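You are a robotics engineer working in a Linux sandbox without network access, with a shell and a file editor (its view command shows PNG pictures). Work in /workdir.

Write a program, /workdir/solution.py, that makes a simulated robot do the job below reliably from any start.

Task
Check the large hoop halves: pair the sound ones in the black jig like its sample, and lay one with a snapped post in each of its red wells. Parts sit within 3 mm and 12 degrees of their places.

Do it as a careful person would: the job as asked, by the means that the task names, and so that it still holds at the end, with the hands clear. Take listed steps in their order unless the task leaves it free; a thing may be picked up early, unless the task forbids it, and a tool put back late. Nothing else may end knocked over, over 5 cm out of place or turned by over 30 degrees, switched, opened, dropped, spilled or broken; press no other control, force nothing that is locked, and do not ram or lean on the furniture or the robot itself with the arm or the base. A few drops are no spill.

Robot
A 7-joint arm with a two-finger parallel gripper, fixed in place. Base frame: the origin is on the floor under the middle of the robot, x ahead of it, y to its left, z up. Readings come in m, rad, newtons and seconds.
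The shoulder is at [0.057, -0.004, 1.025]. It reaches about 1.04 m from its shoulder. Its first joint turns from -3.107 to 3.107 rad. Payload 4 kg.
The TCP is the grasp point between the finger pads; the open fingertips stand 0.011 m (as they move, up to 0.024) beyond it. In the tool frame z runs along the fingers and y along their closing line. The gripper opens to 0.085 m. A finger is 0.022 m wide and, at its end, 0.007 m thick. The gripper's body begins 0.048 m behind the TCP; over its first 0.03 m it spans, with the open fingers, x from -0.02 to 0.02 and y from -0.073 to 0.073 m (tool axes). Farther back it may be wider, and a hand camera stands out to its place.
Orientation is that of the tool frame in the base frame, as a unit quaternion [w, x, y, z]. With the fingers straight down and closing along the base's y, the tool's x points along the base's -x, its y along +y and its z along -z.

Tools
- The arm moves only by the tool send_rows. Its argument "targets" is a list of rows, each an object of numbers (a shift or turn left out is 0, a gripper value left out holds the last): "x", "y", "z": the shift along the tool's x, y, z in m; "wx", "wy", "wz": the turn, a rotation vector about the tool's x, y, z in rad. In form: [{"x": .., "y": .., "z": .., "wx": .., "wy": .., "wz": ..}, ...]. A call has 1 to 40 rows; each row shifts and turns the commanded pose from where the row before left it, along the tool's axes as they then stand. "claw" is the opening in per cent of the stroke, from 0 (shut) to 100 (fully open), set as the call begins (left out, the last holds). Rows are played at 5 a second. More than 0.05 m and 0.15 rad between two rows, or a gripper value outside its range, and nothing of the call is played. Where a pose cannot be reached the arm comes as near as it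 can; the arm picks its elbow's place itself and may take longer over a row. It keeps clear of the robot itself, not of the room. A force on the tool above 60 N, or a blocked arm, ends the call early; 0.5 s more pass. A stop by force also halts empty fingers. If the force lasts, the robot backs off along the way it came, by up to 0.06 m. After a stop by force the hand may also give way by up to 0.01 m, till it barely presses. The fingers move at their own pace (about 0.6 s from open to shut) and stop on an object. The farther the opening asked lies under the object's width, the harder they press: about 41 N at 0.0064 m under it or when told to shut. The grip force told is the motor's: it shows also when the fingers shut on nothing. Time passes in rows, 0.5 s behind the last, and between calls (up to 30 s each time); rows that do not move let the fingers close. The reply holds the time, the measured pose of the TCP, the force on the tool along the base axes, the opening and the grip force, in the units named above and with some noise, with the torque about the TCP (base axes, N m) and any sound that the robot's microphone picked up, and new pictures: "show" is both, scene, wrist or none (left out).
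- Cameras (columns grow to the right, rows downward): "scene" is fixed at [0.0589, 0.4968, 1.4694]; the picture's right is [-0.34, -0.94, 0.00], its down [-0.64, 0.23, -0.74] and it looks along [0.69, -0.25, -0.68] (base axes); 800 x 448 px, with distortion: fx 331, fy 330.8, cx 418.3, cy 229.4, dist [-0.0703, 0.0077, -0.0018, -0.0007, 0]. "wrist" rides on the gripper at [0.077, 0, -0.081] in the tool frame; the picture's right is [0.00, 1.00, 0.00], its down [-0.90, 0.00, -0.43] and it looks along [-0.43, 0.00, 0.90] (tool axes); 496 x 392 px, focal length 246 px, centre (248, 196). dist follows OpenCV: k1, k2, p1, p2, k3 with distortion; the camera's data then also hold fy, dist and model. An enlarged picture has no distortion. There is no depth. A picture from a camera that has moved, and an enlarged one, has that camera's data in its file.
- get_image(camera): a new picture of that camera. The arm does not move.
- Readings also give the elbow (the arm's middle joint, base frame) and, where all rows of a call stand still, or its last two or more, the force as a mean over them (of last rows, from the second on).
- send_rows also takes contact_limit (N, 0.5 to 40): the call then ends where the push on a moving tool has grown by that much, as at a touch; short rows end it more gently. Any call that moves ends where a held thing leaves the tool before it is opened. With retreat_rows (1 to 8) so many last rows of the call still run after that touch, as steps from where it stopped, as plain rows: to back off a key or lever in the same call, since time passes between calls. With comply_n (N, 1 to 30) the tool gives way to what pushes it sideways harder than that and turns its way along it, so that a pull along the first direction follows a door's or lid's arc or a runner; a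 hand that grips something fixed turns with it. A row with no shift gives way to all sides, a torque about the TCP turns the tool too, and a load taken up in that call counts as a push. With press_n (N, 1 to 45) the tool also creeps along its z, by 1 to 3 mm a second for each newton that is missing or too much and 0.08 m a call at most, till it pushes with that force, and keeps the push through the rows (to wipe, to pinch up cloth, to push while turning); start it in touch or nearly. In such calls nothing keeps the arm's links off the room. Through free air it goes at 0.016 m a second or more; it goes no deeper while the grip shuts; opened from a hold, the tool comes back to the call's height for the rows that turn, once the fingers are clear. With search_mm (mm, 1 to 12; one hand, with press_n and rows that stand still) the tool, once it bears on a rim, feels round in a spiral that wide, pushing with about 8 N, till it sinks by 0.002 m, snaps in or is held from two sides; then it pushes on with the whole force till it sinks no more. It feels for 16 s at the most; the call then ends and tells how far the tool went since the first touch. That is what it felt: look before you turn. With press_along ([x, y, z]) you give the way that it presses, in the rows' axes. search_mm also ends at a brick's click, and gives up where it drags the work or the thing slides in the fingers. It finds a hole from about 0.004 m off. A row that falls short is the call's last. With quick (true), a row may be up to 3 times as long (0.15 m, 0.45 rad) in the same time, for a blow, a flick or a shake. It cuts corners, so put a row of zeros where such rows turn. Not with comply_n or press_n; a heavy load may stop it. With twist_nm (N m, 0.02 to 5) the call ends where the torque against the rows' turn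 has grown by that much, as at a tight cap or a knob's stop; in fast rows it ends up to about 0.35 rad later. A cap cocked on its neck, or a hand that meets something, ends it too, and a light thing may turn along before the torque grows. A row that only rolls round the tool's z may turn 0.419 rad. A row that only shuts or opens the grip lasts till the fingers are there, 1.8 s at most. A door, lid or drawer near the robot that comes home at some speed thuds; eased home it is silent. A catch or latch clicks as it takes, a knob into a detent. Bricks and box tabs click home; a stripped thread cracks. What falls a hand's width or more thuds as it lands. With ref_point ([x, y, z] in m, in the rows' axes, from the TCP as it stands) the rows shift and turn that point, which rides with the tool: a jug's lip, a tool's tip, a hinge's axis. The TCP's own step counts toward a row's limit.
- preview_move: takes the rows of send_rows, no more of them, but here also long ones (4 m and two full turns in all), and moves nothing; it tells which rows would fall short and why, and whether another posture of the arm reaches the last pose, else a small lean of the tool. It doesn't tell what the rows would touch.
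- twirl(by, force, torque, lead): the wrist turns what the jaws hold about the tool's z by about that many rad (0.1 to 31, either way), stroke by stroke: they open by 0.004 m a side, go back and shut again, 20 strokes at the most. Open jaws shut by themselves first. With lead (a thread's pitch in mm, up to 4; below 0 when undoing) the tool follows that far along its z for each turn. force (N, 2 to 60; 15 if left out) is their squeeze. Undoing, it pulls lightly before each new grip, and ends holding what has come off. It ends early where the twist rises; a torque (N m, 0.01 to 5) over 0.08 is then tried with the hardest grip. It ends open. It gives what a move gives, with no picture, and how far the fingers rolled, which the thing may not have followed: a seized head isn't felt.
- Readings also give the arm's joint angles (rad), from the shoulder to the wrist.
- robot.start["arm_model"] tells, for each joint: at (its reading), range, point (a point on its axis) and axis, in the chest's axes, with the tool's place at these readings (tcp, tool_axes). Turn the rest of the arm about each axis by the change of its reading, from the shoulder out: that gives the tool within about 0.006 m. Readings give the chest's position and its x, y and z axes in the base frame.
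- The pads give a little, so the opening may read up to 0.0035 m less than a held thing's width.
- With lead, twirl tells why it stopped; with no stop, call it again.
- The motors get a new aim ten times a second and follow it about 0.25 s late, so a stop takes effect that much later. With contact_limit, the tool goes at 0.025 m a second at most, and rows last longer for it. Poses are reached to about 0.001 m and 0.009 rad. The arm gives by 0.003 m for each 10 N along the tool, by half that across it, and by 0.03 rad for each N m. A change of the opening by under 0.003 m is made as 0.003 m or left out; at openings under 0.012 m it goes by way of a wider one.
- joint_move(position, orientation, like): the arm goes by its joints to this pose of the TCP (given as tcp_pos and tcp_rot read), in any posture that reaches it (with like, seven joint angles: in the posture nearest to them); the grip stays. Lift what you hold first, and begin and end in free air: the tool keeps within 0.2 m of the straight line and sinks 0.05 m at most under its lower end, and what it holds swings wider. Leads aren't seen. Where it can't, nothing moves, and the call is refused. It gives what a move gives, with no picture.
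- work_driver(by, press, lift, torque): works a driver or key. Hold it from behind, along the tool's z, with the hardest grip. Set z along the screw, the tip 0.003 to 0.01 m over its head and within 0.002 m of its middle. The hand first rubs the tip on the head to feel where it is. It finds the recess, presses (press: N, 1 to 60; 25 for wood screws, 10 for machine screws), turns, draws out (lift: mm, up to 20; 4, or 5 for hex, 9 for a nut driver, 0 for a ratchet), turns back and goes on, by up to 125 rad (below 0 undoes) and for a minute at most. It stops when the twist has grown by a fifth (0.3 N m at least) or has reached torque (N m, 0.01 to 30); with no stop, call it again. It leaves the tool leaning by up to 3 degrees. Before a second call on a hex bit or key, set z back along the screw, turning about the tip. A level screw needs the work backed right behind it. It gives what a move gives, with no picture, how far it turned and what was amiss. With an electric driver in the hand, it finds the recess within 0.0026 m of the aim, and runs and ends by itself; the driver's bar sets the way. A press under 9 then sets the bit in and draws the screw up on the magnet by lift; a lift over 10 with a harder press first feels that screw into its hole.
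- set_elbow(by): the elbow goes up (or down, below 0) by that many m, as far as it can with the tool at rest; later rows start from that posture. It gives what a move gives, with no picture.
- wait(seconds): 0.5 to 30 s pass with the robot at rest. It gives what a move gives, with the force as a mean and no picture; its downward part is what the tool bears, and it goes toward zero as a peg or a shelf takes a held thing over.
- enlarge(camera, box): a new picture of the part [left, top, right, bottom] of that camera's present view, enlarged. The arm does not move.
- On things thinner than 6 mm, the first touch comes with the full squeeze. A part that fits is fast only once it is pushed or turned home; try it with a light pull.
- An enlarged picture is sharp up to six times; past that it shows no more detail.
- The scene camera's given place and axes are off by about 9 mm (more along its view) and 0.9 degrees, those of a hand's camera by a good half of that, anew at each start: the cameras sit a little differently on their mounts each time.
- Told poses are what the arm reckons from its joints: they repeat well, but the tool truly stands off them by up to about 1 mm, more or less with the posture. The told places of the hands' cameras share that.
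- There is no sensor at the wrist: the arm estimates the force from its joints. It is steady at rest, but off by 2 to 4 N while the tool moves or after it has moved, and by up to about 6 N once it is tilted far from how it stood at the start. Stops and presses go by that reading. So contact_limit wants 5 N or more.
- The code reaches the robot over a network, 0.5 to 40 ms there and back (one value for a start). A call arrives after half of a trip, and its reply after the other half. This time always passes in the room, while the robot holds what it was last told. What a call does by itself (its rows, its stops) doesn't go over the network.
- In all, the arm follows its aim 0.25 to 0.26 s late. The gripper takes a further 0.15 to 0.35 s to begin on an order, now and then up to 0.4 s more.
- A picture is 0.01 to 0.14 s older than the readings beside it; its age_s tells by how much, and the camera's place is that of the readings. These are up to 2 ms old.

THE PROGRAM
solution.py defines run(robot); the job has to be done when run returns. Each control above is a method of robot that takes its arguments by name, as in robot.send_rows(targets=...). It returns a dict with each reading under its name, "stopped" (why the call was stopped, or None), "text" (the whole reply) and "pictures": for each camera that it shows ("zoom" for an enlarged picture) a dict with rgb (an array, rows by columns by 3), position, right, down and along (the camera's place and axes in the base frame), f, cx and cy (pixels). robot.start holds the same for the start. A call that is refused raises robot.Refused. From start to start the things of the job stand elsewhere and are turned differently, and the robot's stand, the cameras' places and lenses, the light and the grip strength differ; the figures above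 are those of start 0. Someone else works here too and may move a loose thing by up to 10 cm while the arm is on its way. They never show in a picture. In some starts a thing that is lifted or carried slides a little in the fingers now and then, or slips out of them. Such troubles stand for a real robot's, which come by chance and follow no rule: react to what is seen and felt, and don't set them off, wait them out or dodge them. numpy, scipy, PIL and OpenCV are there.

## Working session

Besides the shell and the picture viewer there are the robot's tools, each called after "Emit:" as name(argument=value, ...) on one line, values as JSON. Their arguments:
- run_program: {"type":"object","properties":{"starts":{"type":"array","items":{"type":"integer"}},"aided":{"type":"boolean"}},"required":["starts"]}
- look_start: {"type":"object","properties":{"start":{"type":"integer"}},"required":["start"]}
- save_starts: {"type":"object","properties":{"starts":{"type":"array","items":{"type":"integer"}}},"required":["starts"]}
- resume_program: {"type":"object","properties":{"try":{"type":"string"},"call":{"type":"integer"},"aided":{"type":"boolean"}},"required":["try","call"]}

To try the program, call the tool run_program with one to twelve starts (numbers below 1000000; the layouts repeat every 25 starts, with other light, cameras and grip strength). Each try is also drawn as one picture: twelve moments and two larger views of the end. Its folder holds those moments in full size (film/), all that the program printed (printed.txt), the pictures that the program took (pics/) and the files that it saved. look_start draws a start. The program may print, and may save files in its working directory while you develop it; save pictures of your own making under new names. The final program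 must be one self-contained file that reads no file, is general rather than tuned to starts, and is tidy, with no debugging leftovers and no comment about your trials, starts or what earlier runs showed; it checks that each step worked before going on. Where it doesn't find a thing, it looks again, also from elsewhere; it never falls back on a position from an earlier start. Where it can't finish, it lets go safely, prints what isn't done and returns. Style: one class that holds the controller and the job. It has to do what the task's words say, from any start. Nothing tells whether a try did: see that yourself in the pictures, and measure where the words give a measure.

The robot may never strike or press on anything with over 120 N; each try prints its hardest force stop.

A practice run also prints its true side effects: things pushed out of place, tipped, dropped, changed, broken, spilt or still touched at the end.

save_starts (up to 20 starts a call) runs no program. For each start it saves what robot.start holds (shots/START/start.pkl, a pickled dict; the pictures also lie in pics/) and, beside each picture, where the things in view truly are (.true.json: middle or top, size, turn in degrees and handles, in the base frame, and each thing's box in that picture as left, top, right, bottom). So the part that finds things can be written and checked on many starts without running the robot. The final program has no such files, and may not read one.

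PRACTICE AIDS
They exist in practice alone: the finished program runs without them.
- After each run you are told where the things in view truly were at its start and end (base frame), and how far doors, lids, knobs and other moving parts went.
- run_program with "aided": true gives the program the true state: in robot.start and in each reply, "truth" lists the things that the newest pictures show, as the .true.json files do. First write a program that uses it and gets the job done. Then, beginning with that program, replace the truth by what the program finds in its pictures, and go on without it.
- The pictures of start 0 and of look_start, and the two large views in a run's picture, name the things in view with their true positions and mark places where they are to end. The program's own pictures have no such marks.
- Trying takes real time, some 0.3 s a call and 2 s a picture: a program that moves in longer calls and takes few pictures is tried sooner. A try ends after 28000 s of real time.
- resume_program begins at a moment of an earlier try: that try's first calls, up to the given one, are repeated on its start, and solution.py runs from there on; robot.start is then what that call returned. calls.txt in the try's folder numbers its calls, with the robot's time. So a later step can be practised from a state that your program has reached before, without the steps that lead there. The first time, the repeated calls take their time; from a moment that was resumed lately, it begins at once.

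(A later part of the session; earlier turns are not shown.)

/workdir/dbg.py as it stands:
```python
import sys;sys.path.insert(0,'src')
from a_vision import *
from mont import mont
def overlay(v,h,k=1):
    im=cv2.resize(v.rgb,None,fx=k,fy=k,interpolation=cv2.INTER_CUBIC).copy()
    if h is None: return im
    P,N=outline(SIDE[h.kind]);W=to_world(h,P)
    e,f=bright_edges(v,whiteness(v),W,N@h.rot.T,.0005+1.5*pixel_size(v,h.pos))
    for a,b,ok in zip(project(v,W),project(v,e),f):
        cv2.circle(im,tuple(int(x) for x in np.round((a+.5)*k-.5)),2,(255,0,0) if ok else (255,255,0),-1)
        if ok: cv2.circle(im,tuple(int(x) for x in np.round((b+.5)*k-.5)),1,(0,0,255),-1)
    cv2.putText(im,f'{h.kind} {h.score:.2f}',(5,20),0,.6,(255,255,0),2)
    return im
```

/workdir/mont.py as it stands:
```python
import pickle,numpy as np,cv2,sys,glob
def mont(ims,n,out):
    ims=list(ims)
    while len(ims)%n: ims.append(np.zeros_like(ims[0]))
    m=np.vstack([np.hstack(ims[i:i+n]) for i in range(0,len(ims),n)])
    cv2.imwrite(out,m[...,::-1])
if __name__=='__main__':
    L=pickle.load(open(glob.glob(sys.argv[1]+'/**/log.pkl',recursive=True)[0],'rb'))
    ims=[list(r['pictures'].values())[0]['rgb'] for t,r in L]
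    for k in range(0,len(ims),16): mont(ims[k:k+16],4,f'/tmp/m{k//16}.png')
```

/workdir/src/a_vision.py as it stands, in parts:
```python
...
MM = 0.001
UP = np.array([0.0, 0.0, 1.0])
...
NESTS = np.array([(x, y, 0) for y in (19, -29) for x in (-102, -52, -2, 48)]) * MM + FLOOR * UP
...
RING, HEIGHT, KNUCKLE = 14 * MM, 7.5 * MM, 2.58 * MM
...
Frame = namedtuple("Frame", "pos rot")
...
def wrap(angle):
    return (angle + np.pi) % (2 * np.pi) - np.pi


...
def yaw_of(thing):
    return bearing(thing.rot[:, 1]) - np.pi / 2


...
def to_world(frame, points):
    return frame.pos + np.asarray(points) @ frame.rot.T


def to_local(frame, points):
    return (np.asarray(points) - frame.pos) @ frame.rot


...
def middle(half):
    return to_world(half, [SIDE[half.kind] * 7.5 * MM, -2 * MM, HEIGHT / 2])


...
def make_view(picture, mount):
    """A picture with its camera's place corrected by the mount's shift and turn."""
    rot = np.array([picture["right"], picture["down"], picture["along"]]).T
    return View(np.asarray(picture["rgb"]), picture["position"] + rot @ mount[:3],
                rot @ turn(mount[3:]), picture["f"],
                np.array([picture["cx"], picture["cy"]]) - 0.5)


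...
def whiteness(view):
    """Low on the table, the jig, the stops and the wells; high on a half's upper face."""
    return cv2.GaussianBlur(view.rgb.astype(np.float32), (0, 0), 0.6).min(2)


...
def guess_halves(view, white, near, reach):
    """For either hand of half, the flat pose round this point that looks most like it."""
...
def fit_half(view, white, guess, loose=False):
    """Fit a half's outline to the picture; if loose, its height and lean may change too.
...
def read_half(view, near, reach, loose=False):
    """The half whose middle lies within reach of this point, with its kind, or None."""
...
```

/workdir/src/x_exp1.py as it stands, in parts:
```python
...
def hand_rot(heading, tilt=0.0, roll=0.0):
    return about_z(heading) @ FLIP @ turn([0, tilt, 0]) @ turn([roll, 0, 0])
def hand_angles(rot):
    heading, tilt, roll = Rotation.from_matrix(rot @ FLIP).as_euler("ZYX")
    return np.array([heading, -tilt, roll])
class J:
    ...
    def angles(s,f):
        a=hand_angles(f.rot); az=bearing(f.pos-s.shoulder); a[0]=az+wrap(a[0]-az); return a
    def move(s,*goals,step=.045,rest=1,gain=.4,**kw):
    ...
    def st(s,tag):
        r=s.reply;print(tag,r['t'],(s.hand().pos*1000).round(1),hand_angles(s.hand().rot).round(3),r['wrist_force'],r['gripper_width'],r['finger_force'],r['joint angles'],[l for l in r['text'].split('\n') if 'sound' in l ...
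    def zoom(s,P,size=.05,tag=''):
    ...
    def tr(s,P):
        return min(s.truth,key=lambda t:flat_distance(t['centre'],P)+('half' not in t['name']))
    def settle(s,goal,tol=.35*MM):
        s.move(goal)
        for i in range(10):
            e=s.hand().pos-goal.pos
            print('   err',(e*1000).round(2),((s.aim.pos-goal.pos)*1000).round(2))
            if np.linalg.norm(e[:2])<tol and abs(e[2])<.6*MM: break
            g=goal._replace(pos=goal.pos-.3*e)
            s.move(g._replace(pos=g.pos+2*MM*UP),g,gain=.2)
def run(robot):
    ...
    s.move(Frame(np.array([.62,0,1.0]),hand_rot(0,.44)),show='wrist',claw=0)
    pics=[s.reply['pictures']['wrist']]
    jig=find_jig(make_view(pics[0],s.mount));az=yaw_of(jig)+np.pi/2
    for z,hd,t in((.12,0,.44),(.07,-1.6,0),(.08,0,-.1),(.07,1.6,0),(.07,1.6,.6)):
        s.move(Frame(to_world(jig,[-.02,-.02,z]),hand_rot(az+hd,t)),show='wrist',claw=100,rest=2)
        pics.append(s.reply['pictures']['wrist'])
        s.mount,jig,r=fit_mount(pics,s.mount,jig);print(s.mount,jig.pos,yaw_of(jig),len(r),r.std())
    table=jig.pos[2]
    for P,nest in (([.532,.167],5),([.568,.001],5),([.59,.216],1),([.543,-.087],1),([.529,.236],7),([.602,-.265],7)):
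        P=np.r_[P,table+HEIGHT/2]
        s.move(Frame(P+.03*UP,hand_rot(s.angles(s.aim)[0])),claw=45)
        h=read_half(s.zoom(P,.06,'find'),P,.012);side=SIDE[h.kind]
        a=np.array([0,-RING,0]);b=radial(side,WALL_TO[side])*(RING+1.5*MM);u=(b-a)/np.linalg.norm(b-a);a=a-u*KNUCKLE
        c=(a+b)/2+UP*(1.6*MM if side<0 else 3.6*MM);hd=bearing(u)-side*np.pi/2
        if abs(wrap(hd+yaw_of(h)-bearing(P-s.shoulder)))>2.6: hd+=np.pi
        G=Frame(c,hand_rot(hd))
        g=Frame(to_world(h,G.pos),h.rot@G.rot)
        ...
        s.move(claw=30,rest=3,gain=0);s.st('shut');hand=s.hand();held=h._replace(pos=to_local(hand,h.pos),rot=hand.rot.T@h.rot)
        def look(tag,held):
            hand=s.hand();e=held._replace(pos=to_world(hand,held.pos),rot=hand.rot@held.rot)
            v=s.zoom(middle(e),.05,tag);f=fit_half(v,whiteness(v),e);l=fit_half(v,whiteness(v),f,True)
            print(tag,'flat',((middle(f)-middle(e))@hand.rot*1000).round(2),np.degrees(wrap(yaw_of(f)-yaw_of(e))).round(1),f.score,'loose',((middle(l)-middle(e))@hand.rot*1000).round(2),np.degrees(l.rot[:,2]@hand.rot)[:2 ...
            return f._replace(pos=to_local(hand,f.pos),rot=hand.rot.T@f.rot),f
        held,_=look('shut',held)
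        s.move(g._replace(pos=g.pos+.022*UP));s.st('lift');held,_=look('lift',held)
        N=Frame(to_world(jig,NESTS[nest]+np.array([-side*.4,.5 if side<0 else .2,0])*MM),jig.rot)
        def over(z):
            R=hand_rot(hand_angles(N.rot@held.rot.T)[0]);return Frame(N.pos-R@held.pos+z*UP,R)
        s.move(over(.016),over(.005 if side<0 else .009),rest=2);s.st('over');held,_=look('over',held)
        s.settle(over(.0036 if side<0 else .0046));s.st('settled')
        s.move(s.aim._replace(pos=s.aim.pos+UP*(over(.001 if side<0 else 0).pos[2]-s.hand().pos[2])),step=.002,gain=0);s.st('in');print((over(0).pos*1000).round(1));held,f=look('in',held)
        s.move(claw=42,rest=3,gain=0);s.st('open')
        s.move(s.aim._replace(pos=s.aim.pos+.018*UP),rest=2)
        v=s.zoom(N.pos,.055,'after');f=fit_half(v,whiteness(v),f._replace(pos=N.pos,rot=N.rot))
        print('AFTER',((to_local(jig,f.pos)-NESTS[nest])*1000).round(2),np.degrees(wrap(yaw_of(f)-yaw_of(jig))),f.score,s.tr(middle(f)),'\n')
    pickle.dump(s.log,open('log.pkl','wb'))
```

View /tmp/m.png

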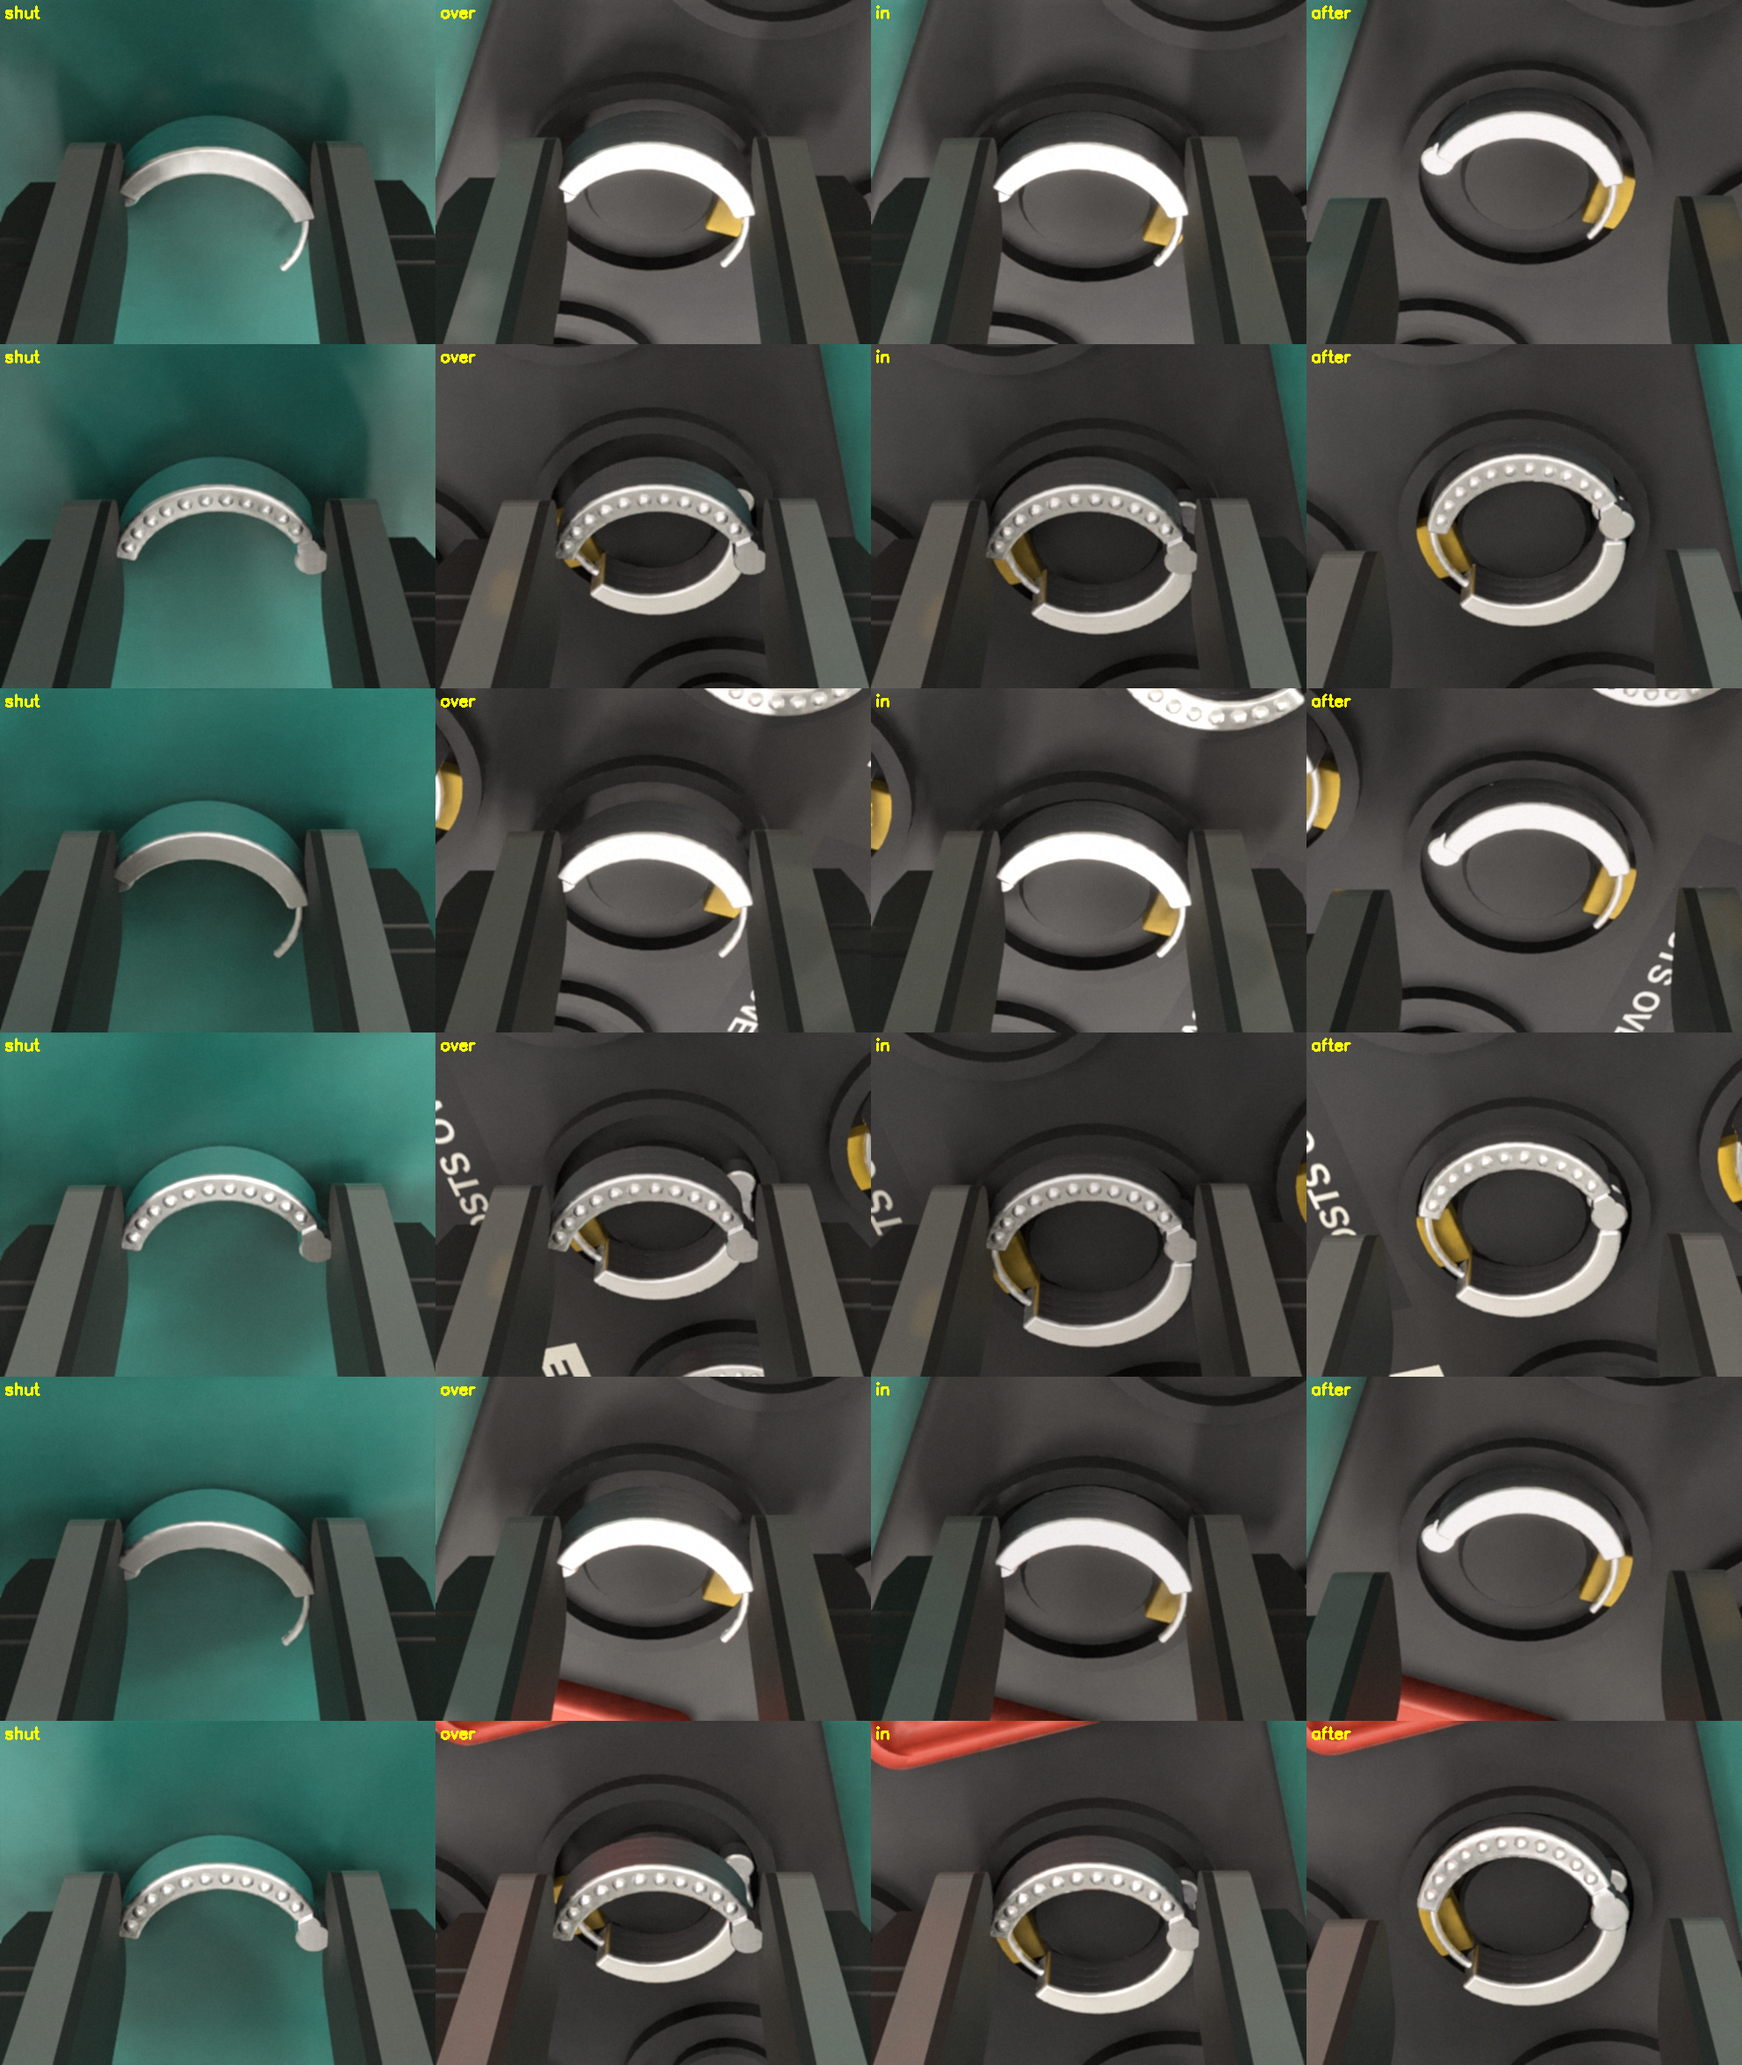

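```bash
cd /workdir; cat > t3.py <<'E'
import pickle,sys
from dbg import *
L=pickle.load(open(sys.argv[1]+'/log.pkl','rb'))
ims=[]
for tag,p,P,m in L:
    if tag in sys.argv[2:]:
        v=make_view(p,m);w=whiteness(v);h=max([fit_half(v,w,g) for g in guess_halves(v,w,P,.003)],key=lambda h:h.score)
        ims.append(overlay(v,h,2)[220:680,200:820])
mont(ims,3,'/tmp/m.png')
E
python3 t3.py runs/006_start1 lift over
python3 - <<'E'
s=open('src/x_exp1.py').read()
s=s[:s.index("    for P,nest in")]
open('src/x_base.py','w').write(s)
s+='''
    def look(tag,held):
        hand=s.hand();e=held._replace(pos=to_world(hand,held.pos),rot=hand.rot@held.rot)
        v=s.zoom(middle(e),.05,tag);f=fit_half(v,whiteness(v),e)
        t=s.tr(middle(e))
        print(tag,'flat',((middle(f)-middle(e))@hand.rot*1000).round(2),np.degrees(wrap(yaw_of(f)-yaw_of(e))).round(1),f.score,t['centre'],t['yaw'],t['tilt'])
        return f._replace(pos=to_local(hand,f.pos),rot=hand.rot.T@f.rot),f
    def grab(P,c,hd,tilt,op,cl,flip=0):
        P=np.r_[P,table+HEIGHT/2]
        s.move(Frame(P+.03*UP,hand_rot(s.angles(s.aim)[0])),claw=50)
        h=read_half(s.zoom(P,.06,'find'),P,.012)
        G=Frame(np.array(c)*MM,hand_rot(np.radians(hd)+flip*np.pi,tilt))
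        g=Frame(to_world(h,G.pos),h.rot@G.rot)
        if tilt: g=g._replace(pos=g.pos+11*MM*g.rot[:,0])
        s.move(g._replace(pos=g.pos+.02*UP),g._replace(pos=g.pos+.009*UP),claw=op/.853)
        t=s.tr(P);print('\\nPART',h.kind,c,hd,tilt,t['centre'],t['yaw'],(g.pos*1000).round(1))
        s.move(g);s.st('down')
        s.move(claw=cl/.853,rest=3,gain=0);s.st('shut');hand=s.hand();held=h._replace(pos=to_local(hand,h.pos),rot=hand.rot.T@h.rot)
        s.move(g._replace(pos=g.pos+.022*UP));s.st('lift');held,_=look('lift',held)
        return g,held,op
    def back(g,held,op):
        s.move(g);s.move(claw=op/.853,rest=3,gain=0);s.move(g._replace(pos=g.pos+.022*UP))
    # post half by its wall's ends
    for P,z,fl in (([.532,.167],4.6,0),([.532,.167],3.6,1),([.532,.167],.6,0)): back(*grab(P,(-6.0,-1.2,z),180+14,0,37,23,fl))
    # across the wall
    for P,z,dy in (([.532,.167],3.2,0),([.532,.167],4.2,-1.8)): back(*grab(P,(-10.5,dy-.3,z),100.5,0,18,4))
    # tilted
    for t in (.25,.55): back(*grab([.568,.001],(12.5,-1.5,1),-97,t,19,0))
    back(*grab([.568,.001],(12,4.5,2),-70,.55,19,0))
    back(*grab([.543,-.087],(3.3,-1.4,1),-14,.55,38,25))
    back(*grab([.529,.236],(-6,-1.2,1),194,.55,38,23))
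    # play in the groove
    g,held,op=grab([.532,.167],(-6.0,-1.2,4.2),194,0,37,23)
    N=Frame(to_world(jig,NESTS[5]+np.array([.4,.5,0])*MM),jig.rot)
    def over(z):
        R=hand_rot(hand_angles(N.rot@held.rot.T)[0]);return Frame(N.pos-R@held.pos+z*UP,R)
    s.move(over(.016),over(.005),rest=2);held,_=look('over',held)
    s.settle(over(.0036));s.move(over(.0008),step=.002);base=s.aim
    for d in ((-1,0),(1,0),(0,-1),(0,1)):
        for k in (0,1,2,3):
            s.move(base._replace(pos=base.pos+jig.rot@np.r_[d,0]*k*MM),gain=0,rest=2)
            print(d,k,((to_local(jig,to_world(s.hand(),held.pos))-NESTS[5])*1000).round(2),s.reply['wrist_force'])
        _,f=look('probe',held);print(((to_local(jig,f.pos)-NESTS[5])*1000).round(2),s.truth[0]['centre'])
    s.move(base);s.move(claw=42,rest=3,gain=0);s.move(s.aim._replace(pos=s.aim.pos+.018*UP),rest=2)
    pickle.dump(s.log,open('log.pkl','wb'))
'''
open('src/x_exp2.py','w').write(s)
E
cat src/a_vision.py src/x_exp2.py > solution.py
```

```text
(no output)
```

View /tmp/m.png

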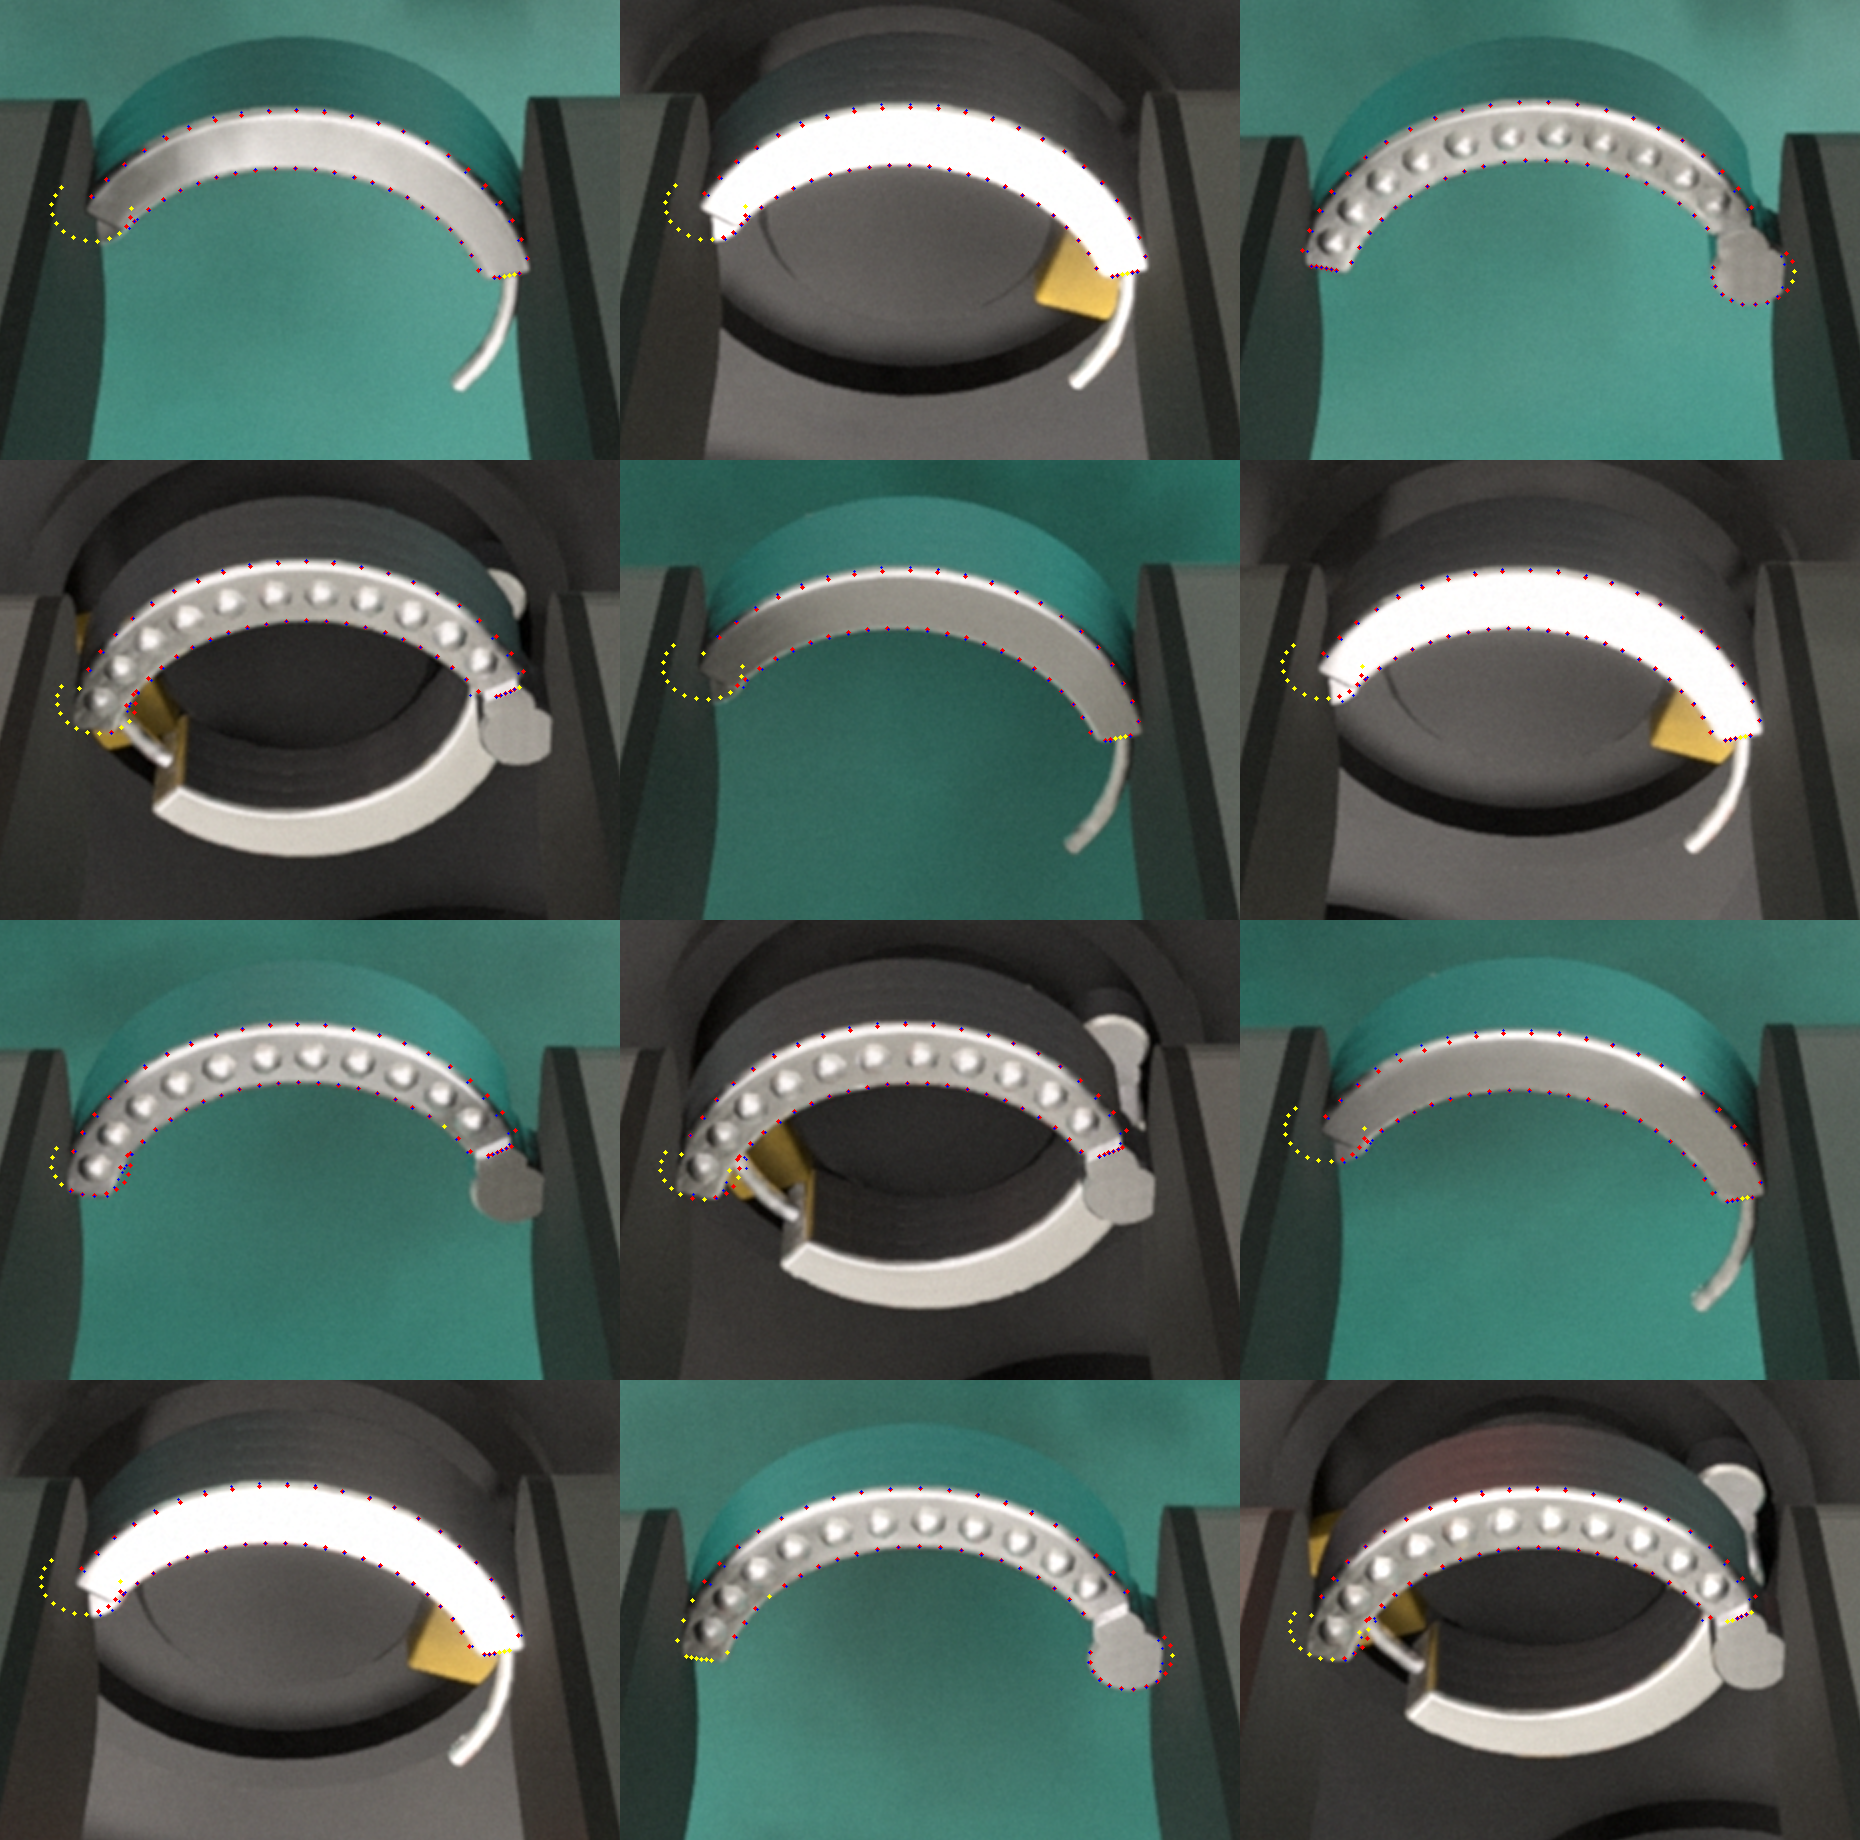

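Emit:
run_program(starts=[1], aided=true)

```text
start 1: the program ran to its end; ended at 182 s after 143 calls; force stops 1, the hardest at 60 N; side effects: none; picture: runs/007_start1/film.png
truly, at the start (base frame, m): black pairing jig middle [0.675, 0.0, 0.767], turned -90.0 degrees; post half middle [0.529, 0.236, 0.764], turned 154.0 degrees; beaded catch half middle [0.568, 0.001, 0.764], turned 90.0 degrees; post half middle [0.59, 0.216, 0.764], turned 105.0 degrees; broken hoop half middle [0.587, 0.109, 0.764], turned -11.0 degrees; beaded catch half middle [0.663, 0.348, 0.764], turned -135.0 degrees; post half middle [0.722, 0.334, 0.764], turned 172.0 degrees; beaded catch half middle [0.633, 0.267, 0.764], turned -167.0 degrees; post half middle [0.532, 0.167, 0.764], turned -130.0 degrees; beaded catch half middle [0.602, -0.265, 0.764], turned -97.0 degrees; post half middle [0.545, -0.339, 0.764], turned -142.0 degrees; beaded catch half middle [0.543, -0.087, 0.764], turned -14.0 degrees; post half middle [0.641, -0.205, 0.764], turned 156.0 degrees; beaded catch half middle [0.781, -0.211, 0.764], turned -91.0 degrees; broken hoop half middle [0.568, -0.196, 0.764], turned 169.0 degrees; post half middle [0.621, -0.34, 0.764], turned 128.0 degrees
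truly, at the end (base frame, m): black pairing jig middle [0.676, 0.0, 0.767], turned -90.0 degrees; post half middle [0.528, 0.236, 0.764], turned 156.0 degrees; beaded catch half middle [0.569, 0.001, 0.764], turned 129.0 degrees; post half middle [0.59, 0.216, 0.764], turned 105.0 degrees; broken hoop half middle [0.587, 0.109, 0.764], turned -11.0 degrees; beaded catch half middle [0.663, 0.348, 0.764], turned -135.0 degrees; post half middle [0.722, 0.334, 0.764], turned 172.0 degrees; beaded catch half middle [0.633, 0.267, 0.764], turned -167.0 degrees; post half middle [0.646, 0.057, 0.77], turned -91.0 degrees; beaded catch half middle [0.602, -0.265, 0.764], turned -97.0 degrees; post half middle [0.545, -0.339, 0.764], turned -142.0 degrees; beaded catch half middle [0.543, -0.088, 0.764], turned -14.0 degrees; post half middle [0.641, -0.205, 0.764], turned 156.0 degrees; broken hoop half middle [0.568, -0.196, 0.764], turned 169.0 degrees; post half middle [0.621, -0.34, 0.764], turned 128.0 degrees; beaded catch half middle [0.707, -0.255, 0.764], turned -46.0 degrees
234.  766.9]
down 138.9 [539.6 233.5 766.5] [-0.206  0.546 -0.001] [1.2, 0.7, 1.1] 0.0377 0.2 [1.178, 0.829, 0.691, 2.005, -0.48, 0.108, -0.492] []
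shut 140.4 [539.5 234.2 767.5] [-0.203  0.552 -0.005] [-0.1, -0.6, 2.5] 0.0289 28.3 [1.192, 0.834, 0.703, 2.004, -0.48, 0.113, -0.496] []
lift 141.3 [539.4 234.1 789. ] [-0.203  0.552 -0.005] [0.3, -1.9, 1.6] 0.0289 28.0 [1.229, 0.798, 0.759, 1.998, -0.463, 0.169, -0.496] []
lift flat [-0.81 -0.   -0.5 ] 2.2 0.765625 [0.529, 0.236, 0.786] 156.0 1

PART post (-6.0, -1.2, 4.2) 194 0 [0.528, 0.167, 0.764] -124.0 [527.9 167.3 764.4]
down 150.4 [527.2 166.9 763.8] [ 1.221 -0.002 -0.003] [0.1, -0.4, 2.6] 0.0372 0.1 [0.417, 0.75, 0.117, 1.667, -0.113, 0.73, 0.976] []
shut 152.1 [528.2 167.  764.1] [ 1.221 -0.002 -0.006] [-0.4, 0.1, 1.4] 0.0283 22.9 [0.417, 0.75, 0.119, 1.667, -0.113, 0.73, 0.976] []
lift 153.0 [529.  167.3 786.7] [ 1.221 -0.002 -0.006] [-1.0, -0.5, -2.1] 0.0283 23.0 [0.419, 0.712, 0.12, 1.649, -0.105, 0.784, 0.967] []
lift flat [-0.32  0.01  0.  ] -0.2 0.65625 [0.529, 0.167, 0.787] -125.0 0
over flat [0.41 0.39 0.  ] -0.3 0.8125 [0.645, 0.058, 0.774] -90.0 1
   err [-0.36  0.24  0.19] [-0.15  0.09  0.08]
   err [-0.41  0.5  -0.31] [ 0.01  0.04 -0.11]
   err [-0.11 -0.4  -0.21] [ 0.08 -0.2   0.03]
   err [ 0.09 -0.1  -0.11] [0.04 0.08 0.03]
(-1, 0) 0 [0.51 0.6  1.01] [-1.5, -0.4, 0.8]
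(-1, 0) 1 [-0.29  0.31  1.21] [-0.8, -0.5, 0.4]
(-1, 0) 2 [-0.75  1.15  1.02] [-0.8, -2.9, 0.3]
(-1, 0) 3 [-1.95  0.66  1.42] [-0.1, -3.7, 0.5]
probe flat [ 0.34 -0.1  -0.  ] 0.2 0.75 [0.645, 0.06, 0.771] -90.0 0
[-2.26  0.5   1.42] [0.675, 0.001, 0.767]
(1, 0) 0 [-0.29  0.52  0.91] [-1.1, 0.6, 0.7]
(1, 0) 1 [-0.24  0.66  0.9 ] [-1.7, 2.5, 1.0]
(1, 0) 2 [1.22 0.49 1.39] [-0.7, 2.8, 1.0]
(1, 0) 3 [1.23 0.41 1.09] [-2.5, 2.9, 2.2]
probe flat [-0.31 -0.08 -0.  ] 0.2 0.765625 [0.645, 0.057, 0.771] -90.0 2
[1.54 0.43 1.09] [0.675, 0.0, 0.767]
(0, -1) 0 [0.61 0.41 1.21] [-1.0, -0.3, 1.0]
(0, -1) 1 [0.31 0.41 1.11] [-1.0, -0.3, 0.9]
(0, -1) 2 [ 0.69 -0.54  1.01] [1.5, -0.1, 1.8]
(0, -1) 3 [ 0.73 -2.84  1.12] [1.9, -1.6, 1.6]
probe flat [-0.09  0.12  0.  ] 0.0 0.765625 [0.642, 0.057, 0.771] -90.0 1
[ 0.78 -2.69  1.12] [0.673, 0.0, 0.767]
(0, 1) 0 [ 0.26 -0.22  0.39] [-4.2, -1.4, 2.0]
(0, 1) 1 [0.39 1.6  0.5 ] [-1.9, -1.8, 0.8]
(0, 1) 2 [0.23 1.66 0.51] [-3.5, -2.1, 1.5]
(0, 1) 3 [-0.21  3.1   0.3 ] [-2.6, -1.9, 0.2]
probe flat [-0.05  0.08 -0.  ] -0.1 0.765625 [0.648, 0.058, 0.771] -90.0 2
[-0.18  3.19  0.3 ] [0.676, 0.0, 0.767]
```

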